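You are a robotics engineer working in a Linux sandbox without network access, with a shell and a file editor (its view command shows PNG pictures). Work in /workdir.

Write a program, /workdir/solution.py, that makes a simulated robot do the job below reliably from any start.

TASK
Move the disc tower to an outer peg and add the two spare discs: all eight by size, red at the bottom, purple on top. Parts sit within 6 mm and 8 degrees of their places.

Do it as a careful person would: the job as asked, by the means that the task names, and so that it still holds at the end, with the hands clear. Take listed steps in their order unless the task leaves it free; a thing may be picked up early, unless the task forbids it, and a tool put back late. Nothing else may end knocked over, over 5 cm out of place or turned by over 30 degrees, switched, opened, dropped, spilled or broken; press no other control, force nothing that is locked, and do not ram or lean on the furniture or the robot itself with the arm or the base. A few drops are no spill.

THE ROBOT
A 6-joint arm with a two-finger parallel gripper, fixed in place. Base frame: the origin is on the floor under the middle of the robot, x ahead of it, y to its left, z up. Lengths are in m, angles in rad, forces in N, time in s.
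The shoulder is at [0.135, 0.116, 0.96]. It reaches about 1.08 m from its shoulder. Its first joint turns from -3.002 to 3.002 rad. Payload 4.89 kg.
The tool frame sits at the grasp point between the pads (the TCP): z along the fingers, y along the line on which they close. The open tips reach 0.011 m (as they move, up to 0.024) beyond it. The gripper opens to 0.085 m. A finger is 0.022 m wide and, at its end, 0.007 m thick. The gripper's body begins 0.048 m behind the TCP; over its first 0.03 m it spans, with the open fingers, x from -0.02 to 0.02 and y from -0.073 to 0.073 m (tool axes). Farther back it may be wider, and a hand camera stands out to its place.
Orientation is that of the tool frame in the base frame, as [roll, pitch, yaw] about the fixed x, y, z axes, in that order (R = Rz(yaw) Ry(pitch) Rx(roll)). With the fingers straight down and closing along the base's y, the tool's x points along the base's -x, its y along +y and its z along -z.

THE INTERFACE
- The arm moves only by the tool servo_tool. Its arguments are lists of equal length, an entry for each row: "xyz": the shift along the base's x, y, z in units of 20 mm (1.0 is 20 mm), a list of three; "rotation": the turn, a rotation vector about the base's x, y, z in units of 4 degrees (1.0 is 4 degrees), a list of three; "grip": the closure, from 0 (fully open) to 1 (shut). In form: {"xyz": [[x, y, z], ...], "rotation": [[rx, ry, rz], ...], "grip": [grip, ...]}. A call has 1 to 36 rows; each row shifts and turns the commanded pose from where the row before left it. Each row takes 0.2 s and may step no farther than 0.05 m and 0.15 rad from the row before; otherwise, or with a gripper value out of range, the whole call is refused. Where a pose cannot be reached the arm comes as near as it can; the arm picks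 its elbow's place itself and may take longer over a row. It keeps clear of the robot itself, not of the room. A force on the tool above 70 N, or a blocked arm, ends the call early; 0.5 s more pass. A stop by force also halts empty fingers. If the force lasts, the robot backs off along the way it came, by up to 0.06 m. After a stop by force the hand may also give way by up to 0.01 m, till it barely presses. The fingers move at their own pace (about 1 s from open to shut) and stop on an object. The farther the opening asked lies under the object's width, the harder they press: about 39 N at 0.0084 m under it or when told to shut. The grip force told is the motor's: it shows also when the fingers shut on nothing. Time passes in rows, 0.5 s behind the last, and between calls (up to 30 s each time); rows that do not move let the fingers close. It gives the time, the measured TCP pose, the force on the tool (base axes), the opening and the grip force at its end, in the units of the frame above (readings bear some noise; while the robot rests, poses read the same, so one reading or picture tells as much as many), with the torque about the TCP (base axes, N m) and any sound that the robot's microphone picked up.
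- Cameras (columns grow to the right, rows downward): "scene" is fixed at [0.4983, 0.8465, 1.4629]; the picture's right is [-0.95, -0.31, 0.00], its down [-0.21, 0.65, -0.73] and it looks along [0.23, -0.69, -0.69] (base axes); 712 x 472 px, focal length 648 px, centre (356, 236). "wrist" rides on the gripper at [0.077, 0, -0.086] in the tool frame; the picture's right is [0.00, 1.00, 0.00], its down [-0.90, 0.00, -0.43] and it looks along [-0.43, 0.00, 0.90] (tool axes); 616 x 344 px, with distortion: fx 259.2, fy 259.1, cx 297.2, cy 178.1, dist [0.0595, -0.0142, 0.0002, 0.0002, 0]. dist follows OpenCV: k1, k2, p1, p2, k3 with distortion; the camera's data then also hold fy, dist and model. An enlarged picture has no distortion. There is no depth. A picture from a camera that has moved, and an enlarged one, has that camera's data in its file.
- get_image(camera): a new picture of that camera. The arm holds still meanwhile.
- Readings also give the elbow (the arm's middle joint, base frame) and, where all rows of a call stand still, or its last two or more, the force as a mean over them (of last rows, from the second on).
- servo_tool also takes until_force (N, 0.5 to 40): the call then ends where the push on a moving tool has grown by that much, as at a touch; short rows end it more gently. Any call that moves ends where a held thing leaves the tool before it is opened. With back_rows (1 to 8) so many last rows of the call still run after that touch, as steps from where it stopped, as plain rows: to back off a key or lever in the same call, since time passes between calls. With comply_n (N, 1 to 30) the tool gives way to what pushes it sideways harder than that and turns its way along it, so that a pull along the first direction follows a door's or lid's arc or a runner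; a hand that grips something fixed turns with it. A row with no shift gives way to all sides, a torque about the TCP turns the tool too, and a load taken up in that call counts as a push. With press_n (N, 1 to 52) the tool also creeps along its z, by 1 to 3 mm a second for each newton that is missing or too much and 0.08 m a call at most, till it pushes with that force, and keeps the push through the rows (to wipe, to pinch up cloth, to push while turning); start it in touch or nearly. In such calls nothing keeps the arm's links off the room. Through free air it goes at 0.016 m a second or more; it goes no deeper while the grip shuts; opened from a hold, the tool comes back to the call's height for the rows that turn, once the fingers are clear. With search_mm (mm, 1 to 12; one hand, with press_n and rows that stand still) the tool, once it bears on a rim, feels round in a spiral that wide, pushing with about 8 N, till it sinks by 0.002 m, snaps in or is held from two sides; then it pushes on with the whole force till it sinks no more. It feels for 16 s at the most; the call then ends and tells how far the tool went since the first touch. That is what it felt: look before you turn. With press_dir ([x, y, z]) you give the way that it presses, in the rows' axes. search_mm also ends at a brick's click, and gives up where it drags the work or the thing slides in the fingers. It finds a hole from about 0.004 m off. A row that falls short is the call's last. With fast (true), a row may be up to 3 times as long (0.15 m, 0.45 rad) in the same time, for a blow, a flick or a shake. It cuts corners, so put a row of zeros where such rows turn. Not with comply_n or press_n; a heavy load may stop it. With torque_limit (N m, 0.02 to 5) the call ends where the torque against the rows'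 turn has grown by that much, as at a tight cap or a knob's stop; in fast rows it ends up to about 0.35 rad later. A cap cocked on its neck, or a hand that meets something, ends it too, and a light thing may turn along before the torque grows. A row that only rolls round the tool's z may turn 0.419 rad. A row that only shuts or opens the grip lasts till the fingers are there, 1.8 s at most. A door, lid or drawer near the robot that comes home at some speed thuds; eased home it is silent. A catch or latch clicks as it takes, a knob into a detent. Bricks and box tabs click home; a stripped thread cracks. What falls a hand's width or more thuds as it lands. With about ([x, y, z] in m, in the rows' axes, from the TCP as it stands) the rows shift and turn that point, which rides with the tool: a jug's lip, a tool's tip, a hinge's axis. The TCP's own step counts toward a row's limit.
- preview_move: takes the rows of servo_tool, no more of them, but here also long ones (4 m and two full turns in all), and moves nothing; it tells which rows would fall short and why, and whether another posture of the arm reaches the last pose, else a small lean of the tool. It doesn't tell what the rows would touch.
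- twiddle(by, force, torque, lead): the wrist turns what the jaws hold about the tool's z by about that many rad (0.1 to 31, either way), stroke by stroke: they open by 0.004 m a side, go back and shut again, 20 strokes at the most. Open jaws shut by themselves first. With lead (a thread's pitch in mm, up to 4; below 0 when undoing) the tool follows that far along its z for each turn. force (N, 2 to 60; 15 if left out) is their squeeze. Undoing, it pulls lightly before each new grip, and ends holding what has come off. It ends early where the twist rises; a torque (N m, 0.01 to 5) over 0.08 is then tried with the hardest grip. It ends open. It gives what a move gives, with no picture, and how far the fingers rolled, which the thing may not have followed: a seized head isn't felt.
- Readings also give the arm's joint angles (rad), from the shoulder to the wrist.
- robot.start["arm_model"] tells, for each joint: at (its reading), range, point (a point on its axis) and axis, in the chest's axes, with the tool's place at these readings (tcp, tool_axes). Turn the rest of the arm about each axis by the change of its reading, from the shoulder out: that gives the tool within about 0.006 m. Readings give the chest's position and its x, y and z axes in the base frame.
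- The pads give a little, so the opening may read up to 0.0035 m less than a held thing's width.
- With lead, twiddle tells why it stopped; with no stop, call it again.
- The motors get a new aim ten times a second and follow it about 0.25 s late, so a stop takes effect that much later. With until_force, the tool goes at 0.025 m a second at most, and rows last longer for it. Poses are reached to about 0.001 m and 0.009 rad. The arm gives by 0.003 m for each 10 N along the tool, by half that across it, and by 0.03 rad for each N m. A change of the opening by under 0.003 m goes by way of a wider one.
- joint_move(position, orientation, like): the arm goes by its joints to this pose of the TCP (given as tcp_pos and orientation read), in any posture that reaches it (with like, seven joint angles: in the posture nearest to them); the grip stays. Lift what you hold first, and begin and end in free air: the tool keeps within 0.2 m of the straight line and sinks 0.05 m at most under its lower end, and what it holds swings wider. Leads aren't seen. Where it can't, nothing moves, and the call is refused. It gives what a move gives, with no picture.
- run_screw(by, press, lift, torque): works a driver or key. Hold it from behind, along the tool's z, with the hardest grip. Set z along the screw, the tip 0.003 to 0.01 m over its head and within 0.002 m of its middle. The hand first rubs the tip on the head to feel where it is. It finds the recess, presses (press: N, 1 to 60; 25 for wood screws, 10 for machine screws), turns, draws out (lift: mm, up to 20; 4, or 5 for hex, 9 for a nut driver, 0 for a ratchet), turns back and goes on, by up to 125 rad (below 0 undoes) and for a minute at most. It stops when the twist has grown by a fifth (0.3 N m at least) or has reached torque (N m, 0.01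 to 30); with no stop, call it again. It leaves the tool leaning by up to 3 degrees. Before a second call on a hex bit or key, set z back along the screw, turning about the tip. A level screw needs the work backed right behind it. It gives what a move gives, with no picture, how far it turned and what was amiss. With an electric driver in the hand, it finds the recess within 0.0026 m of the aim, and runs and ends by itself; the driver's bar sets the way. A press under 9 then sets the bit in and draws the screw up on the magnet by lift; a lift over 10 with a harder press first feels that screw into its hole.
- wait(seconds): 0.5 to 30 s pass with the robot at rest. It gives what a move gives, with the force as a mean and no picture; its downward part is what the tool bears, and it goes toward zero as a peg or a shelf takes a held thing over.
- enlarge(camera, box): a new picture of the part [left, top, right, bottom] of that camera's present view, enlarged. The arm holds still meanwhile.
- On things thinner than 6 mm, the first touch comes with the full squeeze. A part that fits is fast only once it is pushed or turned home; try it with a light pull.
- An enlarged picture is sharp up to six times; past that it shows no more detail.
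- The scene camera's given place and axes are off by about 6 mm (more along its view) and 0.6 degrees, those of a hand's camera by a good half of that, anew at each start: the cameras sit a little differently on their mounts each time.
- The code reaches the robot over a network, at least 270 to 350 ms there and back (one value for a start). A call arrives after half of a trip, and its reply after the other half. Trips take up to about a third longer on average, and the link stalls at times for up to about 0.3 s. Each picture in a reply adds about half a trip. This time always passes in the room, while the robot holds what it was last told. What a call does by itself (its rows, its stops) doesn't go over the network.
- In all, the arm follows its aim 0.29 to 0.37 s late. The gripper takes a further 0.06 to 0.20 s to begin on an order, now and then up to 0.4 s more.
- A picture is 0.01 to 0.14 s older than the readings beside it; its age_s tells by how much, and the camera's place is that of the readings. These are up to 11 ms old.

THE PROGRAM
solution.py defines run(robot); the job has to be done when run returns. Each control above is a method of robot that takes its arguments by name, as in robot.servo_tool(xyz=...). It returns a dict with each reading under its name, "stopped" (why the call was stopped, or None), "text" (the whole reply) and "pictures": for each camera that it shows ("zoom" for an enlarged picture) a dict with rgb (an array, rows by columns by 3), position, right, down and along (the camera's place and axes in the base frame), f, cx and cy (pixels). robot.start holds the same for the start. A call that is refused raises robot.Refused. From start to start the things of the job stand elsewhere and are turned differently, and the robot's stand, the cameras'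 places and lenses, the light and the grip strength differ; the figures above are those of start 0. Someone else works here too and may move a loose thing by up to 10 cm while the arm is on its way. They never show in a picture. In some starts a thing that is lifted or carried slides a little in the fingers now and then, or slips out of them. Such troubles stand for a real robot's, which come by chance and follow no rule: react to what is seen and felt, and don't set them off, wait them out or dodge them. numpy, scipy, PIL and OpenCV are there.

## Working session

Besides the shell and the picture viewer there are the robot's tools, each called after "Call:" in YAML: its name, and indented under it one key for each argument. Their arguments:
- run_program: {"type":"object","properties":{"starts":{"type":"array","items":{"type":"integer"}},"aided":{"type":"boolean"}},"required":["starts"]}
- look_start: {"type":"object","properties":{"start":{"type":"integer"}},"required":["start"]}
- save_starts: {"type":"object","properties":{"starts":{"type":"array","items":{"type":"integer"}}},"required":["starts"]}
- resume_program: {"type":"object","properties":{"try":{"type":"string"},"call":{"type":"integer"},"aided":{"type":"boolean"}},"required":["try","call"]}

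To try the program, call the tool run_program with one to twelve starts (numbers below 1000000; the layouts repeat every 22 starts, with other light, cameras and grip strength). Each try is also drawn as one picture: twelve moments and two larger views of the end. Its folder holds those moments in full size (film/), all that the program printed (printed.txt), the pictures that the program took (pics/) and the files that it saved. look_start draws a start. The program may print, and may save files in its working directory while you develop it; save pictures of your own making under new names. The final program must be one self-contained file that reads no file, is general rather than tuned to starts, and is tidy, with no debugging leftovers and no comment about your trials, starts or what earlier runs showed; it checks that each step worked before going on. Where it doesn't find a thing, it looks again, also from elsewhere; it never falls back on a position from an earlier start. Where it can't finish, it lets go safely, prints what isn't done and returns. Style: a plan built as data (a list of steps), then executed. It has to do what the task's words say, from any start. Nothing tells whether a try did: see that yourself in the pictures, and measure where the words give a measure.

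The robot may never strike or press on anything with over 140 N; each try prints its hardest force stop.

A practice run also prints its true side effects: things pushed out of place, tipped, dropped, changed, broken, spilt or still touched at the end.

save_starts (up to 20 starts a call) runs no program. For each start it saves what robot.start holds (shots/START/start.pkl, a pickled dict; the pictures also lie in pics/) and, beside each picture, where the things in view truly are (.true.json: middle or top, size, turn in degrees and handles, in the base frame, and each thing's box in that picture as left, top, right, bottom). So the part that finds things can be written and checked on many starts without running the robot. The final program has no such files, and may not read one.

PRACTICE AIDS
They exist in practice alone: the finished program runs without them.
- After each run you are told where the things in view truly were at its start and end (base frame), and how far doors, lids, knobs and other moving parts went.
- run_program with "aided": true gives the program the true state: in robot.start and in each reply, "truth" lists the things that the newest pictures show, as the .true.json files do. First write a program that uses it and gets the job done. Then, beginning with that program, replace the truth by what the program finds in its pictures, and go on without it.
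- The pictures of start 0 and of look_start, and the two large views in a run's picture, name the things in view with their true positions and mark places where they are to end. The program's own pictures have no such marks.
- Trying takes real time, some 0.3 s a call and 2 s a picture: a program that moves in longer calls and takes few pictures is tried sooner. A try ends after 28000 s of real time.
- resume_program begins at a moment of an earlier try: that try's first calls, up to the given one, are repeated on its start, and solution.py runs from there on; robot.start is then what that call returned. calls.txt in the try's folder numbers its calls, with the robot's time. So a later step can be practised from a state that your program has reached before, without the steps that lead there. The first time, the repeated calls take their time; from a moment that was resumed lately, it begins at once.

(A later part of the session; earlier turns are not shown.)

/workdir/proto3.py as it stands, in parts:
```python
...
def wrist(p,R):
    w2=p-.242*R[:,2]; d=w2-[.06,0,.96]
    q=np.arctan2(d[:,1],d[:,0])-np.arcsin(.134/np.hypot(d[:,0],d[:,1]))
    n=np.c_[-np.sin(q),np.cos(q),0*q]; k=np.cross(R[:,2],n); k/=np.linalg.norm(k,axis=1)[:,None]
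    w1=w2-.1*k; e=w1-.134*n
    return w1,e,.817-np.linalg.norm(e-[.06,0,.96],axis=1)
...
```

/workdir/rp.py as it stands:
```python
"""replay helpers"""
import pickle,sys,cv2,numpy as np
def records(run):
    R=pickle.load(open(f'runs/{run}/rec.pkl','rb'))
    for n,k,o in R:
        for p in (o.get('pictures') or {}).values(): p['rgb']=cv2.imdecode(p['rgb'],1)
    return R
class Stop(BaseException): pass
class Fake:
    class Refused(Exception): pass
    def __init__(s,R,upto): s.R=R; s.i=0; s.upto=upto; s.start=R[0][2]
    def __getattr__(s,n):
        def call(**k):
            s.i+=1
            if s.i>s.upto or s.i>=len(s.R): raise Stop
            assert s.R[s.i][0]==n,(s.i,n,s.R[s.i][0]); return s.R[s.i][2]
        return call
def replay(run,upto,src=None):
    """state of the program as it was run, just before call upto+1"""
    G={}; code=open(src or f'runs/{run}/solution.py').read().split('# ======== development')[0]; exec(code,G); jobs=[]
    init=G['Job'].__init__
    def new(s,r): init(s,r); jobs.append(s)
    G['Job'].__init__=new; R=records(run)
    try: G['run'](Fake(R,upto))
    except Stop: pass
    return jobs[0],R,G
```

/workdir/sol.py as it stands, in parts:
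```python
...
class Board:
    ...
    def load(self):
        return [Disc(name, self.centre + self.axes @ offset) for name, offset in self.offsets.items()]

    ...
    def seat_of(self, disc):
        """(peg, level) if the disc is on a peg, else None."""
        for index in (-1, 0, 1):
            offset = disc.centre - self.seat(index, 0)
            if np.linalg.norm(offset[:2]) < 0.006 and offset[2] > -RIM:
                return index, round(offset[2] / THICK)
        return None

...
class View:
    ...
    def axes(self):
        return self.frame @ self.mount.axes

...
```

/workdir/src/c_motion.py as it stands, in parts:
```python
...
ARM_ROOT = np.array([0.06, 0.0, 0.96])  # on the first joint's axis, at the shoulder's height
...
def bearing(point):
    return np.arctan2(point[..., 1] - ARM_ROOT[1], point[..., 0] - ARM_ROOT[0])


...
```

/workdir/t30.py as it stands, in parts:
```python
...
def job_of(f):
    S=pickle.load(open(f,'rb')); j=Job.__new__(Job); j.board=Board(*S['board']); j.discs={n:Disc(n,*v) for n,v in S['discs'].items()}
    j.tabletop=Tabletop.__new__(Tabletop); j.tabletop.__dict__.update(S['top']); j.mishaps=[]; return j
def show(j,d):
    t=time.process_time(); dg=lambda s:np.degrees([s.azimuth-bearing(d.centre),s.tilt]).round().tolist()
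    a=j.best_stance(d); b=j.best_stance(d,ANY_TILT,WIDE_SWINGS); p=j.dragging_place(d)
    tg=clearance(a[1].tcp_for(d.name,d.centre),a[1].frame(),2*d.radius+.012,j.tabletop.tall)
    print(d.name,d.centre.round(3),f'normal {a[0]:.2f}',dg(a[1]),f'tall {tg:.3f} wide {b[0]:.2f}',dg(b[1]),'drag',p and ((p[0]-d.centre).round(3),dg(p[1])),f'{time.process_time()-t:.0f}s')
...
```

```bash
cd /workdir && cat src/c_motion.py && cat t29.py t30.py && cat ed.py build.sh
```

```text
# ---------------------------------------------------------------- reaching and moving

ARM_ROOT = np.array([0.06, 0.0, 0.96])  # on the first joint's axis, at the shoulder's height
CRUISE = TABLE + PEG_TOP + 0.036  # with the TCP this high, hand and disc clear the pegs
WORK_TILT = np.radians(45)  # leans the gripper's body away from the peg that a disc slides along
GRIP_DEPTH = 0.008  # of the pads' lowest corner under a disc's middle
FINGER_PLAY = 0.012  # how much wider than a disc the fingers open, and how much narrower they are told to shut


class Trouble(Exception):
    """A step did not go as expected."""


class Stance(NamedTuple):
    """The fingers point along the azimuth and lean by the tilt from straight down; they close level."""

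    azimuth: float
    tilt: float

    def frame(self):
        ahead, sin, cos = heading(self.azimuth), np.sin(self.tilt), np.cos(self.tilt)
        return np.array([-cos * ahead - sin * UP, np.cross(UP, ahead), sin * ahead - cos * UP]).T

    def pinch(self, name):
        """Where in the tool frame a disc's middle is to be gripped."""
        inset = GRIP_DEPTH / (np.sin(self.tilt) + np.cos(self.tilt))
        return np.array([0.011 - inset, 0, fingertip(2 * RADIUS[name]) - inset])

    def tcp_for(self, name, centre):
        return centre - self.frame() @ self.pinch(name)

    def tcp_atop(self, centre):
        """Where the TCP is when the lower edge of the shut fingertips rests in the mouth of a disc's hole."""
        return centre + (RIM - 0.006 * np.sin(self.tilt)) * UP - self.frame() @ [0.011, 0, fingertip(0)]


def bearing(point):
    return np.arctan2(point[..., 1] - ARM_ROOT[1], point[..., 0] - ARM_ROOT[0])


def at_height(point, z):
    return np.array([point[0], point[1], z])


def wrist_links(tcp, frame):
    """The two ends of the wrist's first link, with the tool at this pose."""
    last = tcp - 0.242 * frame[:, 2]
    offset = np.arcsin(0.134 / max(np.linalg.norm((last - ARM_ROOT)[:2]), 0.134))
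    across = heading(bearing(last) - offset + np.pi / 2)
    outer = last - 0.1 * unit(np.cross(frame[:, 2], across))
    return outer, outer - 0.134 * across


def spare_reach(tcp, frame):
    return 0.817 - np.linalg.norm(wrist_links(tcp, frame)[1] - ARM_ROOT)


def clearance(tcp, frame, opening, balls):
    """The least gap between the hand or wrist and any of the balls."""
    boxes, local = hand_boxes(opening), ((balls[:, :3] - tcp) @ frame)[:, None]
    hand = np.linalg.norm(np.maximum(np.maximum(boxes[:, 0] - local, local - boxes[:, 1]), 0), axis=2).min(axis=1)
    wrist = np.linalg.norm(balls[:, None, :3] - np.linspace(*wrist_links(tcp, frame), 3), axis=2).min(axis=1) - 0.065
    return np.min(np.minimum(hand, wrist) - balls[:, 3], initial=1.0)


class Arm:
    """The robot's controls in metres and radians.

    Rows are steps of the commanded pose, which is not told and which the arm follows only to a millimetre
    or so. It is tracked here as a running mean of the readings.
    """

    def __init__(self, robot):
        self.robot, self.closure, self.held = robot, 0.0, None
        self.read(robot.start)
        self.aim, self.aim_frame, self.readings = self.tcp, self.frame, 1
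        self.mount = Mount(robot.start["pictures"]["wrist"], self.tcp, self.frame)

    def read(self, reply):
        self.tcp = np.array(reply["tcp_pos"])
        self.frame = Rotation.from_euler("xyz", reply["orientation"]).as_matrix()
        self.opening, self.squeeze, self.stopped = reply["width"], reply["finger_force"], reply.get("stopped")

    def send(self, shifts, twists, **options):
        self.read(self.robot.servo_tool(xyz=(np.array(shifts) / 0.02).tolist(),
                                        rotation=(np.degrees(twists) / 4).tolist(),
                                        grip=[self.closure] * len(shifts), **options))

    def stance(self):
        _, across, along = self.aim_frame.T
        swing = np.arctan2(-across[0], across[1]) - bearing(self.aim)
        azimuth = bearing(self.aim) + (swing + np.pi) % (2 * np.pi) - np.pi
        return Stance(azimuth, np.arctan2(along @ heading(azimuth), -along[2]))

    def move(self, tcp, stance, step=0.03, touch=None):
        """Go straight to a pose, or until a touch of so many newtons; True if the hand got there."""
        start = self.stance()
        askew = Rotation.from_matrix(self.aim_frame @ start.frame().T).as_rotvec()
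        angle = np.linalg.norm(np.subtract(stance, start)) + np.linalg.norm(askew)
        count = 1 + int(max(np.linalg.norm(tcp - self.aim) / step, angle / 0.1))
        frames = [turn(left * askew) @ Stance(*pair).frame()
                  for left, pair in zip(np.linspace(1, 0, count + 1), np.linspace(start, stance, count + 1))]
        twists = [Rotation.from_matrix(new @ old.T).as_rotvec() for old, new in zip(frames, frames[1:])]
        shifts, rest = [(tcp - self.aim) / count] * count, [np.zeros(3)] * (0 if touch else 2)
        shifts, twists, options = shifts + rest, twists + rest, {"until_force": touch} if touch else {}
        for first in range(0, len(shifts), 36):
            self.send(shifts[first:first + 36], twists[first:first + 36], **options)
            if self.stopped:
                break
        arrived = not self.stopped and np.linalg.norm(self.tcp - tcp) < 0.012
        self.readings = min(self.readings + 1, 5) if arrived else 1
        self.aim = tcp + (self.tcp - tcp) / self.readings
        self.aim_frame = turn(Rotation.from_matrix(self.frame @ frames[-1].T).as_rotvec() / self.readings) @ frames[-1]
        self.check_hold()
        return arrived

    def settle(self, tcp, tolerance):
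        """Nudge the hand until it reads within the tolerance (x, y, z) of a place close by."""
        for _ in range(5):
            if np.all(np.abs(tcp - self.tcp) < tolerance):
                break
            nudge = 0.7 * np.clip(tcp - self.tcp, -0.005, 0.005)
            self.send([nudge], [np.zeros(3)])
            self.aim = self.aim + nudge
            self.check_hold()

    def wipe(self, shift, force):
        """Slide the fingertips along by a shift while they press down with so many newtons."""
        self.send([shift / 30] * 30, [np.zeros(3)] * 30, press_n=force, press_dir=[0, 0, -1], until_force=18)
        self.aim, self.readings = self.tcp, 1

    def rise(self):
        """Go straight up to where the hand clears the pegs; True if it got there."""
        return self.aim[2] > CRUISE - 0.004 or self.move(at_height(self.aim, CRUISE), self.stance(), step=0.015)

    def travel(self, tcp, stance):
        """Go to a pose by way of the free air over the pegs, or to its place there if it lies lower."""
        if not (self.rise() and self.move(at_height(tcp, max(tcp[2], CRUISE)), stance)):
            raise Trouble(f"the hand did not get to its place ({self.stopped or 'out of reach'})")

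    def set_opening(self, opening):
        self.closure = float(np.clip(1 - opening / FULL_OPENING, 0, 1))
        self.send([np.zeros(3)], [np.zeros(3)])

    def holds(self, name):
        return self.squeeze > 5 and -0.005 < self.opening - 2 * RADIUS[name] < 0.003

    def check_hold(self):
        if self.held and not self.holds(self.held):
            name = self.held
            self.open_for(name)
            raise Trouble(f"the {name} disc has slipped out of the fingers")

    def open_for(self, name):
        self.held = None
        self.set_opening(2 * RADIUS[name] + FINGER_PLAY)

    def grip(self, name):
        self.set_opening(2 * RADIUS[name] - FINGER_PLAY)
        if not self.holds(name):
            self.open_for(name)
            raise Trouble(f"the fingers missed the {name} disc")
        self.held = name

    def look(self, box=None):
        """A view from the hand's camera, enlarged if a box is given."""
        if box is None:
            picture = self.robot.get_image(camera="wrist")["pictures"]["wrist"]
        else:
            picture = self.robot.enlarge(camera="wrist", box=box)["pictures"]["zoom"]
        return View(picture, self.mount, self.tcp, self.frame, self.opening)

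    def look_at(self, target, swing, tilt, distance):
        """Take the camera to face a point, from more aslant or farther off if need be, and look."""
        sight = self.mount.place + distance * self.mount.axes @ [0, -0.14, 0.99]
        for tilt in np.linspace(tilt, WORK_TILT, 16):
            stance = Stance(bearing(target) + swing, tilt)
            tcp = target - stance.frame() @ sight
            tcp[2] = max(tcp[2], CRUISE + 0.015)
            if spare_reach(tcp, stance.frame()) > 0.02:
                break
        while spare_reach(tcp, stance.frame()) < 0.02:
            tcp = tcp - 0.01 * unit(tcp - at_height(ARM_ROOT, CRUISE + 0.015))
        self.travel(tcp, stance)
        return self.look()


# save the job's state of a run at a call
import rp,sys,pickle
for a in sys.argv[1:]:
    run,call=a.split(':'); job,R,G=rp.replay(run,int(call))
    pickle.dump(dict(board=(job.board.centre,job.board.axes),discs={n:(d.centre,d.axes) for n,d in job.discs.items()},top=job.tabletop.__dict__,mishaps=job.mishaps),open(f'/tmp/st_{run}_{call}.pkl','wb'))
from h import *
import sys,time
def job_of(f):
    S=pickle.load(open(f,'rb')); j=Job.__new__(Job); j.board=Board(*S['board']); j.discs={n:Disc(n,*v) for n,v in S['discs'].items()}
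    j.tabletop=Tabletop.__new__(Tabletop); j.tabletop.__dict__.update(S['top']); j.mishaps=[]; return j
def show(j,d):
    t=time.process_time(); dg=lambda s:np.degrees([s.azimuth-bearing(d.centre),s.tilt]).round().tolist()
    a=j.best_stance(d); b=j.best_stance(d,ANY_TILT,WIDE_SWINGS); p=j.dragging_place(d)
    tg=clearance(a[1].tcp_for(d.name,d.centre),a[1].frame(),2*d.radius+.012,j.tabletop.tall)
    print(d.name,d.centre.round(3),f'normal {a[0]:.2f}',dg(a[1]),f'tall {tg:.3f} wide {b[0]:.2f}',dg(b[1]),'drag',p and ((p[0]-d.centre).round(3),dg(p[1])),f'{time.process_time()-t:.0f}s')
if __name__=='__main__':
    j=job_of('/tmp/st_018_start106_193.pkl'); show(j,j.discs['yellow'])
    for n in ('yellow','pink','purple'):
      keep=j.discs[n]
      for x in (-.034,.034):
        for y in (-.015,0,.015):
            j.discs[n]=Disc(n,j.board.centre+j.board.axes@[x,y,PLANK[2]+RIM])
            if gaps_from_above(j.discs[n].centre[None],higher_than(j.obstacles(n),.794))[0]>RADIUS[n]-.001: show(j,j.discs[n])
      j.discs[n]=keep
def sub(f,a,b):
    f=f if '.' in f else {'a':'src/a_model.py','b':'src/b_vision.py','c':'src/c_motion.py','d':'src/d_job.py'}[f]
    s=open(f).read(); assert s.count(a)==1,(f,a,s.count(a)); open(f,'w').write(s.replace(a,b))
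#!/bin/sh
cd /workdir; cat src/0_head.py src/a_model.py src/b_vision.py src/c_motion.py src/d_job.py > sol.py
if [ "$1" = final ]; then cp sol.py solution.py; else cat sol.py dev.py > solution.py; fi
```

```bash
cd /workdir && cat src/b_vision.py; ls runs/024_start45 runs/024_start45/film; sed -n 1,400p runs/024_start45/log.txt | awk '$1>185 && $1<260' | cut -c1-170
```

```text
# ---------------------------------------------------------------- seeing

# How freely a fit may shift (x, y, z) and turn (about x, y, z) a thing.
FLAT = np.array([0.05, 0.05, 1e-6, 1e-6, 1e-6, 0.3])
FREE = np.array([0.05, 0.05, 0.01, 0.2, 0.2, 1e-6])
MOUNT = np.array([0.004, 0.004, 0.004, 0.007, 0.007, 0.007])


def likeness(colours, paint, sheen=False):
    """From 0 to 1, how well each colour (RGB, 0 to 1) matches a paint; with sheen, also a much paler one."""
    hue_low, hue_high, pale, vivid, dark = PAINT[paint]
    pale = min(pale, 0.2) if sheen else pale
    hue, saturation, value = cv2.cvtColor(colours, cv2.COLOR_RGB2HSV).transpose(2, 0, 1)
    hue_off = np.abs((hue - (hue_low + hue_high) / 2 + 180) % 360 - 180) - (hue_high - hue_low) / 2
    misses = hue_off / 8, (pale - saturation) / 0.15, (saturation - vivid) / 0.15, 2.5 * (1 - value / dark)
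    return np.prod([np.clip(1 - miss, 0, 1) for miss in misses], axis=0)


class Mount:
    """A camera's place and axes on its carrier; it starts as stated in a picture and is then fitted."""

    def __init__(self, picture, origin=np.zeros(3), frame=np.eye(3)):
        self.place = frame.T @ (picture["position"] - origin)
        axes = frame.T @ np.array([picture["right"], picture["down"], picture["along"]]).T
        self.axes = Rotation.from_matrix(axes).as_matrix()


class View:
    """A picture, with the pose of its camera's carrier and, for the hand's camera, the fingers' opening."""

    def __init__(self, picture, mount, origin=np.zeros(3), frame=np.eye(3), opening=None):
        self.picture, self.mount, self.origin, self.frame = picture, mount, origin, frame
        self.rgb = cv2.GaussianBlur(np.asarray(picture["rgb"], np.float32) / 255, (0, 0), 0.6)
        self.in_frame = np.zeros(self.rgb.shape[:2], np.uint8)
        self.in_frame[3:-3, 3:-3] = 1
        self.clear = self.in_frame.copy()
        for box in finger_boxes(opening) if opening is not None else ():
            corners = origin + np.array(list(itertools.product(*box.T))) @ frame.T
            hull = cv2.convexHull(self.pixels(corners).astype(np.int32))
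            cv2.fillConvexPoly(self.clear, hull, 0)
            cv2.polylines(self.clear, [hull], True, 0, 15)

    @property
    def eye(self):
        return self.origin + self.frame @ self.mount.place

    @property
    def axes(self):
        return self.frame @ self.mount.axes

    def pixels(self, points):
        camera = self.picture
        local = (points - self.eye) @ self.axes
        x, y = np.moveaxis(np.clip(local[..., :2] / np.maximum(local[..., 2:], 1e-3), -1.6, 1.6), -1, 0)
        k1, k2, p1, p2, k3 = camera.get("dist", np.zeros(5))
        r2 = x * x + y * y
        gain = 1 + r2 * (k1 + r2 * (k2 + r2 * k3))
        u = x * gain + 2 * p1 * x * y + p2 * (r2 + 2 * x * x)
        v = y * gain + 2 * p2 * x * y + p1 * (r2 + 2 * y * y)
        found = np.stack([camera["cx"] + camera["f"] * u, camera["cy"] + camera.get("fy", camera["f"]) * v], axis=-1)
        return np.where(local[..., 2:] > 0, found - 0.5, -99).astype(np.float32)

    def sample(self, image, points):
        """Values of an image of this view at a two-dimensional array of points."""
        return cv2.remap(image, self.pixels(points), None, cv2.INTER_LINEAR)

    def visible(self, points, balls, margin):
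        """Which points no ball hides."""
        rays, centres = unit(points - self.eye), balls[:, :3] - self.eye
        along = np.minimum(rays @ centres.T, np.linalg.norm(points - self.eye, axis=1)[:, None])
        miss2 = np.sum(centres ** 2, axis=1) - 2 * along * (rays @ centres.T) + along ** 2
        return np.all(miss2 > (balls[:, 3] + margin) ** 2, axis=1)

    def edges(self, paint, points, normals, reach, sheen):
        """Along each normal, the offset (px) and strength (0 to 1) of the edge where the paint ends."""
        pixel = (points - self.eye) @ self.axes[:, 2] / self.picture["f"]
        steps = np.arange(-reach - 2.5, reach + 2.6, 0.5)
        colours = self.sample(self.rgb, points[:, None] + (normals * pixel[:, None])[:, None] * steps[:, None])
        burnt_out = np.clip(10 * colours.min(axis=2) - 7.5, 0, 1) * (colours.max(axis=2) > 0.95)
        match = np.maximum(likeness(colours, paint, sheen), 0.5 * burnt_out)
        vivid = 2 * colours - colours.mean(axis=2, keepdims=True)
        slope = np.linalg.norm(vivid[:, 5:-3] - vivid[:, 3:-5], axis=2)
        drop = np.clip(match[:, :-8] - 0.8 * match[:, 8:], 0, 1)
        before, at, after = slope[:, :-2], slope[:, 1:-1], slope[:, 2:]
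        strength = (at >= before) * (at > after) * np.sqrt(np.minimum(at / 0.3, 1)) * drop[:, 1:-1]
        rows, best = np.arange(len(points)), np.argmax(strength / (1 + (steps[5:-5] / reach) ** 2), axis=1)
        nudge = (after - before)[rows, best] / np.maximum((4 * at - 2 * before - 2 * after)[rows, best], 1e-6)
        return steps[5:-5][best] + 0.5 * np.clip(nudge, -0.5, 0.5), np.minimum(strength[rows, best] / 0.4, 1), pixel

    def measure(self, part, others, reach, in_hand=False):
        """A part's visible outline here: points, normals, edge offsets, strengths and pixel sizes."""
        bodies = {name: balls for thing in [*others, part] for name, balls in thing.bodies().items()}
        found = []
        for body, paint, points, normals in part.outline(self.eye):
            balls = np.vstack([np.empty((0, 4))] + [balls for name, balls in bodies.items() if name != body])
            margin = 1.5 * np.linalg.norm(part.centre - self.eye) / self.picture["f"]
            seen = self.sample(self.in_frame if in_hand else self.clear, points[None])[0] > 0
            seen &= self.visible(points, balls, margin)
            if seen.any():
                found.append(np.column_stack([points[seen], normals[seen],
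                                              *self.edges(paint, points[seen], normals[seen], reach, in_hand)]))
        found = np.vstack([np.empty((0, 9))] + found)
        return found[:, :3], found[:, 3:6], *found[:, 6:].T


def fit(parts, views, others=(), freedom=FLAT, reach=10, mount=None, in_hand=False):
    """Move the parts, and the mount if one is given, until their outlines lie on the edges in the views."""
    spread = np.r_[np.tile(freedom, len(parts)), MOUNT]
    total = np.zeros(len(spread))
    for near in (reach, reach, 0.6 * reach, 0.4 * reach, 3, 2, 2):
        near = max(round(near), 2)
        rows, offsets, strengths = [], [], []
        for view in views:
            for slot, part in enumerate(parts):
                around = [thing for thing in [*others, *parts] if thing is not part]
                points, normals, offset, strength, pixel = view.measure(part, around, near, in_hand)
                row = np.zeros((len(points), len(spread)))
                row[:, 6 * slot:6 * slot + 6] = np.c_[normals, np.cross(points - part.centre, normals)]
                if view.mount is mount:
                    row[:, -6:] = -np.c_[normals @ view.axes, np.cross(points - view.eye, normals) @ view.axes]
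                rows.append(row / pixel[:, None] * spread)
                offsets.append(offset)
                strengths.append(strength)
        rows, offsets, strengths = np.vstack(rows), np.hstack(offsets), np.hstack(strengths)
        step = np.zeros(len(spread))
        for scale in (1, 0.5, 0.25, 0.25):
            weighted = rows.T * strengths / (1 + ((offsets - rows @ step) / (scale * near)) ** 2) / (0.3 * near) ** 2
            step = np.linalg.solve(weighted @ rows + np.eye(len(spread)), weighted @ offsets - total)
        total += step
        moves = (step * spread).reshape(-1, 2, 3)
        for part, (shift, twist) in zip(parts, moves):
            part.centre, part.axes = part.centre + shift, turn(twist) @ part.axes
        if mount:
            mount.place, mount.axes = mount.place + mount.axes @ moves[-1, 0], mount.axes @ turn(moves[-1, 1])


def support(part, view, others=(), slack=1.0, least=0.25, in_hand=False):
    """The share of a part's visible outline that lies within `slack` pixels of an edge of its paint.

    None if less than the share `least` of the outline is in view.
    """
    _, _, offset, strength, _ = view.measure(part, others, max(2, round(1.5 * slack)), in_hand)
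    whole = sum(len(points) for _, _, points, _ in part.outline(view.eye))
    return np.mean(strength * (np.abs(offset) < slack)) if len(offset) >= least * whole else None


def top_grid(centre, height, half, cell):
    """A square grid of points at a height over the table."""
    ticks = cell * np.arange(-round(half / cell), round(half / cell) + 1)
    x, y = np.meshgrid(ticks, ticks)
    return np.dstack([x + centre[0], y + centre[1], np.full_like(x, TABLE + height)])


def stand_out(image, beyond):
    """How much more paint lies just within a shape than just outside; `beyond` is the distance from its edge."""
    inside, around = (beyond < -0.002) & (beyond > -0.02), (beyond > 0.005) & (beyond < 0.014)
    return cv2.filter2D(image, -1, inside / inside.sum() - around / around.sum())


def guesses(name, view):
    """The board or a disc, put wherever the table shows a patch of its paint and shape; best first."""
    sight = view.axes[:, 2]
    grid = top_grid(view.eye + sight * (view.eye[2] - TABLE) / max(-sight[2], 0.5), 0.01, 0.6, 0.004)
    patch = top_grid(np.zeros(2), 0, 0.13, 0.004)[..., :2]
    painted = view.sample(likeness(view.rgb, "plank" if name == "board" else name), grid)
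    if name == "board":
        tan = likeness(view.rgb, "peg")
        pegs = np.mean([view.sample(tan, grid + height * UP) for height in np.arange(0.02, 0.13, 0.02)], axis=0)
        yaws = np.radians(np.arange(0, 180, 4))
        folded = [np.abs(patch @ turn(yaw * UP)[:2, :2]) for yaw in yaws]
        scores = [stand_out(painted, np.max(local - PLANK[:2] / 2, axis=2))
                  + stand_out(pegs, np.linalg.norm(local - [PEG_PITCH, 0], axis=2) - PEG_RADIUS - 0.001)
                  for local in folded]
    else:
        yaws, scores = [0.0], [stand_out(painted, np.linalg.norm(patch, axis=2) - RADIUS[name])]
    score, best_yaw = np.max(scores, axis=0), np.argmax(scores, axis=0)
    found = []
    while len(found) < 3 and score.max() > 0.25:
        cell = np.unravel_index(np.argmax(score), score.shape)
        x, y, _ = grid[cell]
        found.append(Board([x, y, TABLE], turn(yaws[best_yaw[cell]] * UP)) if name == "board"
                     else Disc(name, [x, y, TABLE + RIM]))
        score[np.linalg.norm(grid - grid[cell], axis=2) < 0.04] = 0
    return found


def sightings(name, views):
    """The guesses whose outline roughly fits the view they came from, best first."""
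    found = []
    for view in views:
        for part in guesses(name, view):
            fit([part], [view])
            found.append((support(part, view, slack=3, least=0.6) or 0, part))
    return [part for mark, part in sorted(found, key=lambda pair: -pair[0]) if mark > 0.45]


def paint_share(disc, view):
    """How well the side of a level disc that faces the camera shows its paint."""
    ahead = np.arctan2(*(view.eye - disc.centre)[1::-1])
    rim = disc.centre + (disc.radius - 0.001) * heading(ahead + np.linspace(-0.9, 0.9, 7)) + 0.003 * UP
    return likeness(view.sample(view.rgb, rim[None]), disc.name).mean()


def seat_guesses(name, views, board):
    """The disc, put on those seats of the pegs that show its paint best."""
    seated = [Disc(name, board.seat(index, level)) for index in (-1, 0, 1) for level in range(len(DISCS))]
    shares = [np.mean([paint_share(disc, view) for view in views]) for disc in seated]
    return [seated[slot] for slot in np.argsort(shares)[::-1][:3] if shares[slot] > 0.2]


def find_board(views, mount):
    """The board as the views agree on it, or None. Fits the mount too, and tries rivals one peg along."""
    stated = best_mount = mount.place, mount.axes
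    best, best_mark = None, 0.52
    for seen in sightings("board", views[-2:] + views[:1])[:3]:
        for board in (Board(seen.peg(index, 0), seen.axes) for index in (-1, 0, 1)):
            mount.place, mount.axes = stated
            fit([board], views, mount=mount)
            mark = np.median([support(board, view) or 0 for view in views])
            if mark > best_mark:
                best, best_mark, best_mount = board, mark, (mount.place, mount.axes)
    mount.place, mount.axes = best_mount
    return best


def credit(disc, views, board, others):
    """From 0 to 1, how well the views bear out that a disc is where it was fitted."""
    marks = {view: mark for view in views if (mark := support(disc, view, others, least=0.15)) is not None}
    if board.seat_of(disc):
        marks = sorted((2 * mark + paint_share(disc, view)) / 3 for view, mark in marks.items())
        return np.mean(marks[-3:]) if marks else 0
    rays = np.array([unit(view.eye - disc.centre) for view, mark in marks.items() if mark > 0.6]).reshape(-1, 3)
    from_two_sides = np.min(rays @ rays.T, initial=1) < np.cos(0.2)
    off_table = disc.centre[2] - disc.half_height() - TABLE
    propped = any(np.linalg.norm((thing.centre - disc.centre)[:2]) < (0.14 if thing is board else 0.06)
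                  for thing in others)
    at_rest = -0.004 < off_table < (0.15 if propped else 0.008)
    return np.median(list(marks.values())) if from_two_sides and at_rest else 0


def find_disc(name, views, board, others):
    """The disc as the views agree on it, or None."""
    starts = seat_guesses(name, views, board)
    for disc in (disc for view in views for disc in guesses(name, view)):
        if all(np.linalg.norm(disc.centre - start.centre) > 0.008 for start in starts):
            starts.append(disc)
    best, best_mark = None, 0.6
    for disc in starts:
        fit([disc], views, others, FREE)
        if (mark := credit(disc, views, board, others)) > best_mark:
            best, best_mark = disc, mark
    return best


class Tabletop:
    """Where the table is bare and where tall things stand, round the board.

    The top is of glass. What shows through it or is mirrored in it shifts from view to view, so a place
    is empty if any one view sees it smooth. The table's frame shows as clutter and bounds the bare area.
    """

    CELL = 0.002

    def __init__(self, views, board, discs):
        grid = top_grid(board.centre, 0.002, 0.36, self.CELL)
        off_board = np.max(np.abs((grid - board.centre) @ board.axes)[..., :2] - PLANK[:2] / 2, axis=2)
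        cluttered = (self.contrasts(views, grid)[0] > 0.11) & (off_board > 0.012)
        cluttered = cv2.morphologyEx(cluttered.astype(np.uint8), cv2.MORPH_OPEN, np.ones((3, 3)))
        room = cv2.distanceTransform(1 - cluttered, cv2.DIST_L2, 5) * self.CELL
        labels = cv2.connectedComponents((room > 0.014).astype(np.uint8))[1]
        bare = labels == labels[len(grid) // 2, len(grid) // 2]
        self.spots, self.room = grid[::4, ::4][bare[::4, ::4]] + (RIM - 0.002) * UP, room[::4, ::4][bare[::4, ::4]]
        raised = self.contrasts(views, grid + 0.06 * UP)
        tall = (raised[0] > 0.4) & np.isfinite(raised[1]) & (off_board > 0.06)
        for disc in discs:
            tall &= np.linalg.norm(grid - disc.centre, axis=2) > disc.radius + 0.02
        tall = grid[::8, ::8][cv2.blur(tall.astype(np.float32), (19, 19))[::8, ::8] > 0.3]
        self.tall = as_balls(np.vstack([tall + height * UP for height in (0.02, 0.05, 0.08)]), 0.015)

    @staticmethod
    def contrasts(views, grid):
        """The local contrast at each point in each view, least first; infinite where a view can't tell."""
        window, layers = np.ones((7, 7)), []
        for view in views:
            grey = view.sample(view.rgb, grid).mean(axis=2)
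            usable = cv2.erode(view.sample(view.clear, grid) * (grey < 0.93), window) > 0
            shade = cv2.GaussianBlur(np.log(grey + 0.06), (0, 0), 0.7)
            layers.append(np.where(usable, cv2.morphologyEx(shade, cv2.MORPH_GRADIENT, window), np.inf))
        return np.sort(layers, axis=0)


runs/024_start45:
calls.txt
film
film.png
log.txt
pics
printed.txt
rec.pkl
solution.py

runs/024_start45/film:
00_0s.png
01_22s.png
02_61s.png
03_103s.png
04_134s.png
05_172s.png
06_254s.png
07_338s.png
08_429s.png
09_557s.png
10_693s.png
11_841s.png
 186.4    move True [-0.3, 0.2, 0.6] F [-0.6, 0.4, -0.8] w 0.0488 30.4 
 186.4 PICKED large green tilt 45 swing 24 w 0.6 cost 0.29
 186.4 spot large green [792.9, 364.8] swing 15
 186.4 TESTDROP large green row 2 of 8 from [645.0, 436.6, 961.6] by [142.2, -76.5, -0.1]
 194.5 TROUBLE move the large green disc has slipped out of the fingers # 70 sup 0.85
 198.1    move True [-1.2, -0.3, 0.1] F [-0.1, 1.2, 0.0] w 0.0602 0.0 
 201.7    move True [-0.0, 0.9, -0.4] F [-1.0, 0.9, 0.5] w 0.0602 0.1 
 204.9    move True [-0.8, -0.2, -0.7] F [0.3, 0.3, 0.0] w 0.0602 0.2 
 209.2    move True [-0.2, -0.1, -0.0] F [-0.4, 0.3, -0.9] w 0.0602 0.0 
 212.4    move True [-0.8, 0.5, -0.0] F [-0.2, -0.7, 0.1] w 0.0602 0.0 
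 212.4    find purple (0.88, 5)
 212.4    find small green (0.96, 5)
 212.4    find pink (1.0, 5)
 212.4    find yellow (1.0, 5)
 212.4    find large green (0.98, 5)
 212.4    find orange (1.0, 5)
 212.4    find blue (0.91, 5)
 212.4    find red (1.0, 5)
 212.4 SURVEY # 80 bmark [0.77, 0.8, 0.87, 0.84, 0.84] board [648.9, 444.4] 150.2  err [-0.1, -0.6] truetilt 0 mount [74.4, -2.1, -83.2] spots 3526 tall 150
 212.4       purple [534.8, 349.9, 787.7] 0.0 None  err [-0.2, -1.1, -0.3] truetilt 0
 212.4       small green [390.4, 455.4, 787.7] 0.0 None  err [-0.6, -0.6, -0.3] truetilt 0
 212.4       pink [673.6, 332.5, 787.7] 0.0 None  err [-0.4, -0.5, -0.3] truetilt 0
 212.4       yellow [497.1, 460.7, 787.7] 0.0 None  err [-0.9, -0.3, -0.3] truetilt 0
 212.4       large green [683.2, 422.8, 812.2] 49.7 None  err [0.2, -0.2, 0.2] truetilt 50
 212.4       orange [648.8, 445.0, 815.0] 0.0 (0, 1)  err [-0.2, 0.0, 0.0] truetilt 0
 212.4       blue [649.1, 443.9, 799.7] 0.0 (0, 0)  err [0.1, -0.1, -0.3] truetilt 0
 212.4       red [484.3, 558.0, 787.7] 0.0 None  err [-0.7, -0.0, -0.3] truetilt 0
 212.4 DRAG large green [683.2, 422.8, 812.2] ([600.9, 340.4], [35.0, 45.0])
 235.2    move True [-0.6, 0.1, 0.6] F [-0.5, 1.0, 0.2] w 0.0602 0.0 
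 241.2    move True [-0.6, 0.1, -0.5] F [-0.1, -0.3, 0.3] w 0.0001 25.5 
 241.2 disc large green 1.4 sup 0.95  err [0.6, 1.0, -0.4] truetilt 50 # 84
 243.8    move True [0.3, 0.7, -0.3] F [-0.6, 0.6, -0.6] w 0.0001 24.6 
 246.8    move False [0.7, 0.1, 19.0] F [0.5, -0.3, 1.0] w 0.0001 25.1 stopped in row 11: the force on the tool changed by as much as was asked; the commanded pose now li
 246.8 SET [0.7, 0.1, 13.0]
 253.8 WIPED [596.5, 331.2, 823.8] [-0.5, -0.5, 0.8] None 
 256.1    move True [-0.3, -0.2, 0.3] F [-0.6, 0.5, 0.2] w 0.0001 24.9 
 256.1 TROUBLE track_disc the large green disc is not where it was expected # 89 sup 0.0
 259.3    move True [0.4, -0.1, 0.3] F [-0.3, -1.2, -0.4] w 0.0001 25.0 
```

```bash
cd /workdir && python t29.py 024_start45:81 024_start47:104 2>&1 | tail -3; cat > t33.py <<'E'
from t30 import *
for f,n in (('024_start45_81','large green'),('024_start47_104','large green')):
    j=job_of(f'/tmp/st_{f}.pkl'); d=j.discs[n]; show(j,d)
    print(' local',((d.centre-j.board.centre)@j.board.axes*1000).round(), 'axis',(d.axes[:,2]@j.board.axes).round(2),'r',np.linalg.norm((d.centre-ARM_ROOT)[:2]).round(3), 'bearing rel board', np.degrees(bearing(d.centre)-np.arctan2(*j.board.axes[1::-1,0])).round())
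    for m,e in j.discs.items(): print('   ',m,((e.centre-j.board.centre)@j.board.axes*1000).round(),j.board.seat_of(e))
E
python t33.py; ls runs/024_start47/film; python - <<'E'
import cv2,numpy as np,glob
a=sorted(glob.glob('/workdir/runs/024_start45/pics/*wrist.png')); print(len(a),a[:3])
E
```

```text
Trouble: the large green disc has slipped out of the fingers.
Trouble: the yellow disc has slipped out of the fingers.
Trouble: the hand can't get at the large green disc.
large green [0.683 0.423 0.812] normal inf [-105.0, 45.0] tall 0.057 wide inf [-165.0, -11.0] drag (array([-0.082, -0.082, -0.025]), [35.0, 45.0]) 3s
 local [-41.   2.  32.] axis [-0.76 -0.06  0.65] r 0.753 bearing rel board -116.0
    purple [ 52. 139.   8.] None
    small green [230. 119.   8.] None
    pink [-77.  85.   8.] None
    yellow [140.  61.   8.] None
    large green [-41.   2.  32.] None
    orange [ 0. -0. 35.] (0, 1)
    blue [-1.  0. 20.] (0, 0)
    red [199. -17.   8.] None
large green [0.773 0.496 0.796] normal inf [-105.0, 45.0] tall 0.076 wide inf [-165.0, -11.0] drag None 1s
 local [-60. -48.  16.] axis [-0.   -0.54  0.84] r 0.868 bearing rel board -97.0
    purple [-139.   -6.    8.] None
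    small green [114.  84.   8.] None
    pink [40. 82.  8.] None
    yellow [  50. -157.    8.] None
    large green [-60. -48.  16.] None
    orange [-1. -0. 35.] (0, 1)
    blue [-1.  0. 20.] (0, 0)
    red [167. 106.   8.] None
00_0s.png
01_14s.png
02_58s.png
03_77s.png
04_122s.png
05_145s.png
06_192s.png
07_230s.png
08_298s.png
09_353s.png
10_500s.png
11_572s.png
91 ['/workdir/runs/024_start45/pics/000_wrist.png', '/workdir/runs/024_start45/pics/004_wrist.png', '/workdir/runs/024_start45/pics/006_wrist.png']
```

```bash
cd /workdir && ls runs/024_start45/pics | sed -n 20,40p | tr '\n' ' '; ls runs/024_start47/pics | sed -n 1,200p | grep png | tr '\n' ' ' | cut -c1-900; python - <<'E'
import cv2,numpy as np,glob
def pick(run,idx):
    fs=sorted(glob.glob(f'/workdir/runs/{run}/pics/*wrist.png'))
    return [cv2.imread(f) for f in fs if int(f.split('/')[-1][:3]) in idx]
a=pick('024_start45',range(72,82))[-4:]; b=pick('024_start47',range(92,104))[-4:]
im=np.vstack([np.hstack(a[:2]),np.hstack(a[2:]),np.hstack(b[:2])])
cv2.imwrite('t.png',im)
E
```

```text
021_wrist.png 029_wrist.json 029_wrist.png 031_wrist.json 031_wrist.png 034_wrist.json 034_wrist.png 036_wrist.json 036_wrist.png 039_wrist.json 039_wrist.png 043_wrist.json 043_wrist.png 046_wrist.json 046_wrist.png 057_wrist.json 057_wrist.png 062_wrist.json 062_wrist.png 064_wrist.json 064_wrist.png 000_scene.png 000_wrist.png 001_scene.png 004_wrist.png 006_wrist.png 009_wrist.png 011_wrist.png 014_wrist.png 018_wrist.png 021_wrist.png 028_wrist.png 031_wrist.png 034_wrist.png 036_wrist.png 039_wrist.png 043_wrist.png 046_wrist.png 057_wrist.png 062_wrist.png 064_wrist.png 072_wrist.png 075_wrist.png 077_wrist.png 079_wrist.png 082_wrist.png 086_wrist.png 088_wrist.png 096_wrist.png 098_wrist.png 100_wrist.png 103_wrist.png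 105_wrist.png 110_wrist.png 112_wrist.png 120_wrist.png 122_wrist.png 124_wrist.png 126_wrist.png 128_wrist.png 133_wrist.png 135_wrist.png 137_wrist.png 139_wrist.png 142_wrist.png 146_wrist.png 148_wrist.png 150_wrist.png 152_wrist.png 154_wrist.png 158_wrist.png 160_wrist.png 162_wrist.png 164_wrist.png 166_wrist.png 170_wrist.png 172_wrist.png 174_wrist.png 176_wrist.png 178_wrist.png 182_wrist.png 184_wrist.png 186_wrist.png 188_wrist.png 190_wrist.png 194_Traceback (most recent call last):
  File "<stdin>", line 6, in <module>
    return _nx.concatenate(arrs, 1, dtype=dtype, casting=casting)
           ~~~~~~~~~~~~~~~^^^^^^^^^^^^^^^^^^^^^^^^^^^^^^^^^^^^^^^
ValueError: need at least one array to concatenate
```

View /workdir/t.png

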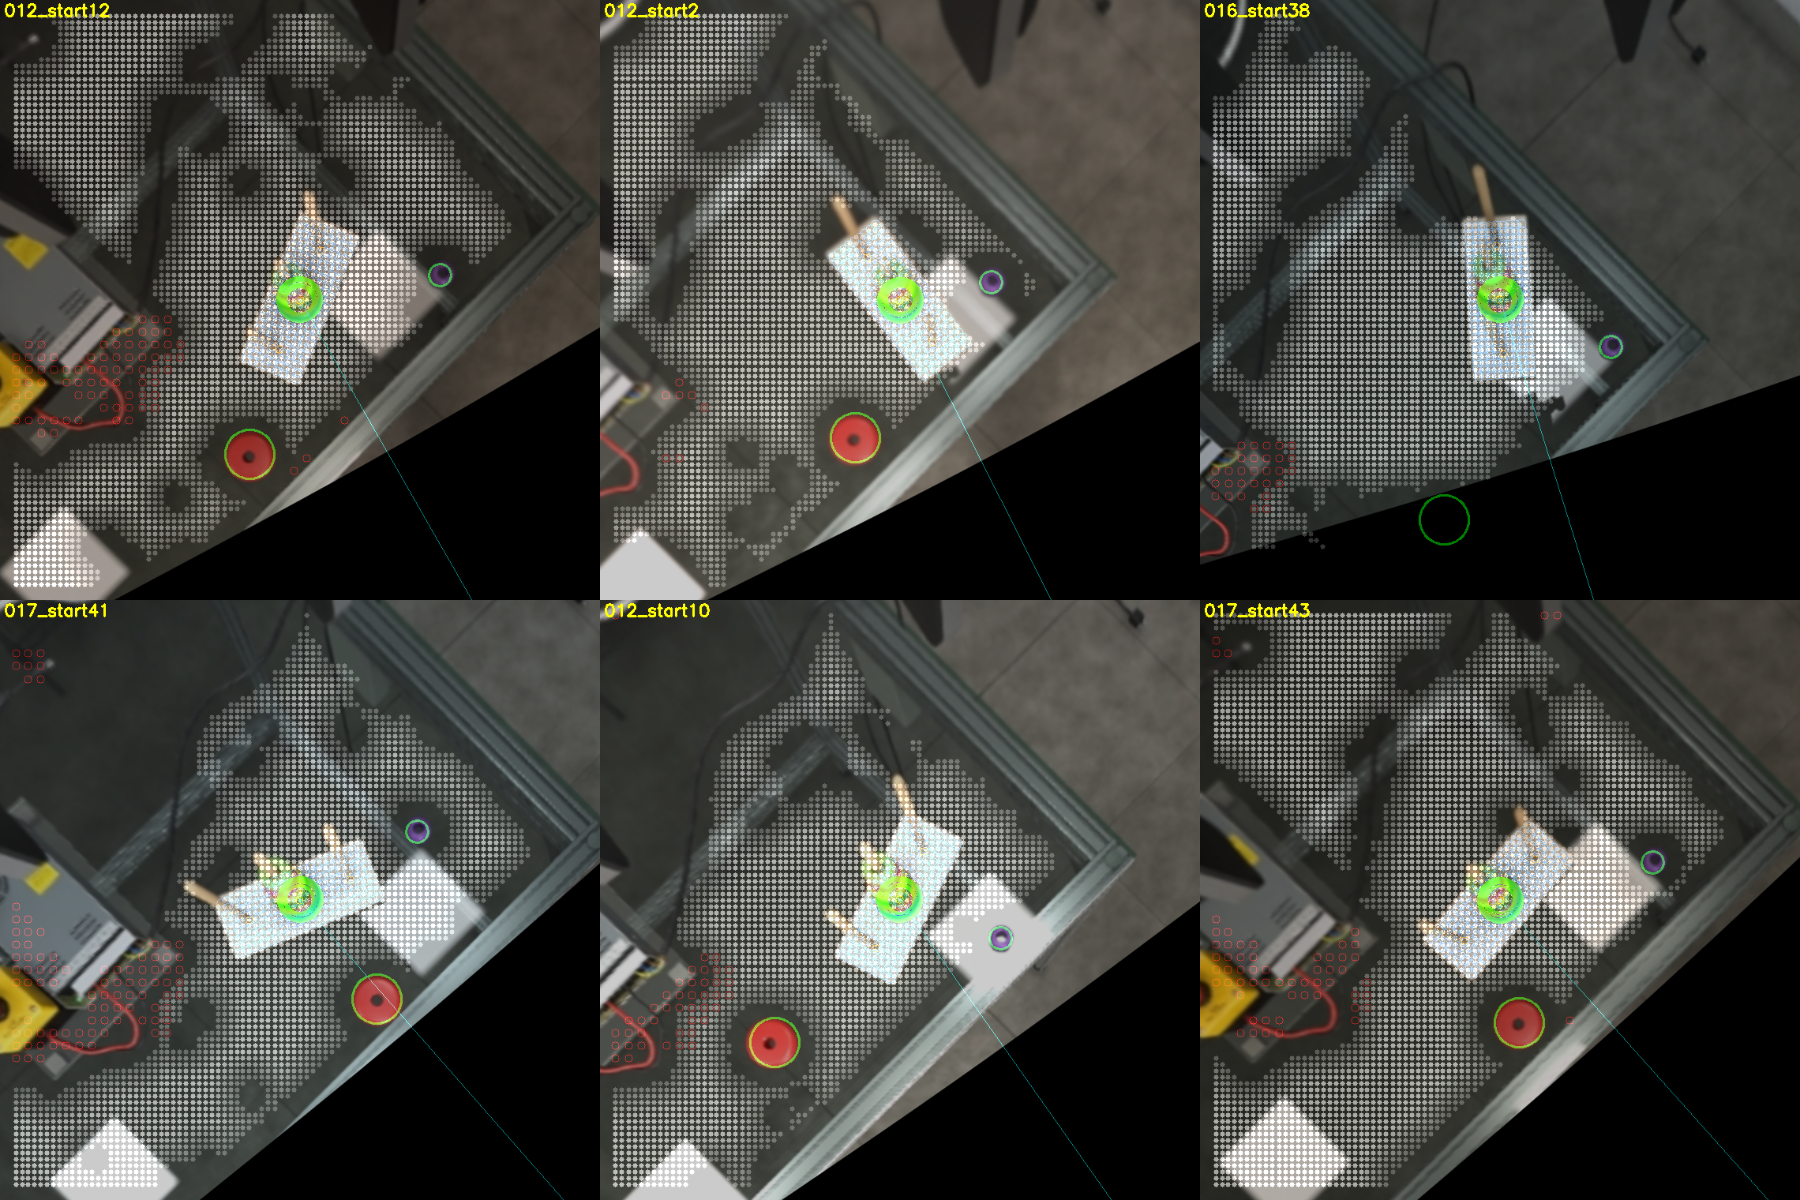

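```bash
cd /workdir && python - <<'E'
import cv2,numpy as np,glob
def pick(run,idx):
    fs=sorted(glob.glob(f'/workdir/runs/{run}/pics/*wrist.png'))
    return [cv2.resize(cv2.imread(f)[40:260,150:450],None,fx=1.6,fy=1.6,interpolation=cv2.INTER_CUBIC) for f in fs if int(f.split('/')[-1][:3]) in idx]
a=pick('024_start45',range(72,82)); b=pick('024_start47',range(96,106)); print(len(a),len(b))
im=np.vstack([np.hstack(a[-3:]),np.hstack(b[-3:])])
cv2.imwrite('t.png',im)
E
```

```text
2 5Traceback (most recent call last):
  File "<stdin>", line 6, in <module>
    return _nx.concatenate(arrs, 0, dtype=dtype, casting=casting)
           ~~~~~~~~~~~~~~~^^^^^^^^^^^^^^^^^^^^^^^^^^^^^^^^^^^^^^^
ValueError: all the input array dimensions except for the concatenation axis must match exactly, but along dimension 1, the array at index 0 has size 960 and the array at index 1 has size 1440
```

```bash
cd /workdir && python - <<'E'
import cv2,numpy as np,pickle
def pick(run,lo,hi):
    R=pickle.load(open(f'/workdir/runs/{run}/rec.pkl','rb'))
    out=[cv2.imdecode(o['pictures']['wrist']['rgb'],1)[...,::-1] for n,k,o in R[lo:hi] if n=='get_image' and 'wrist' in o['pictures']]
    return [cv2.resize(np.ascontiguousarray(x[40:260,150:450]),None,fx=1.6,fy=1.6,interpolation=cv2.INTER_CUBIC) for x in out]
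a=pick('024_start45',70,81); b=pick('024_start47',92,104); print(len(a),len(b))
cv2.imwrite('t.png',np.vstack([np.hstack(a[-3:]),np.hstack(b[-3:])]))
E
```

```text
5 5
```

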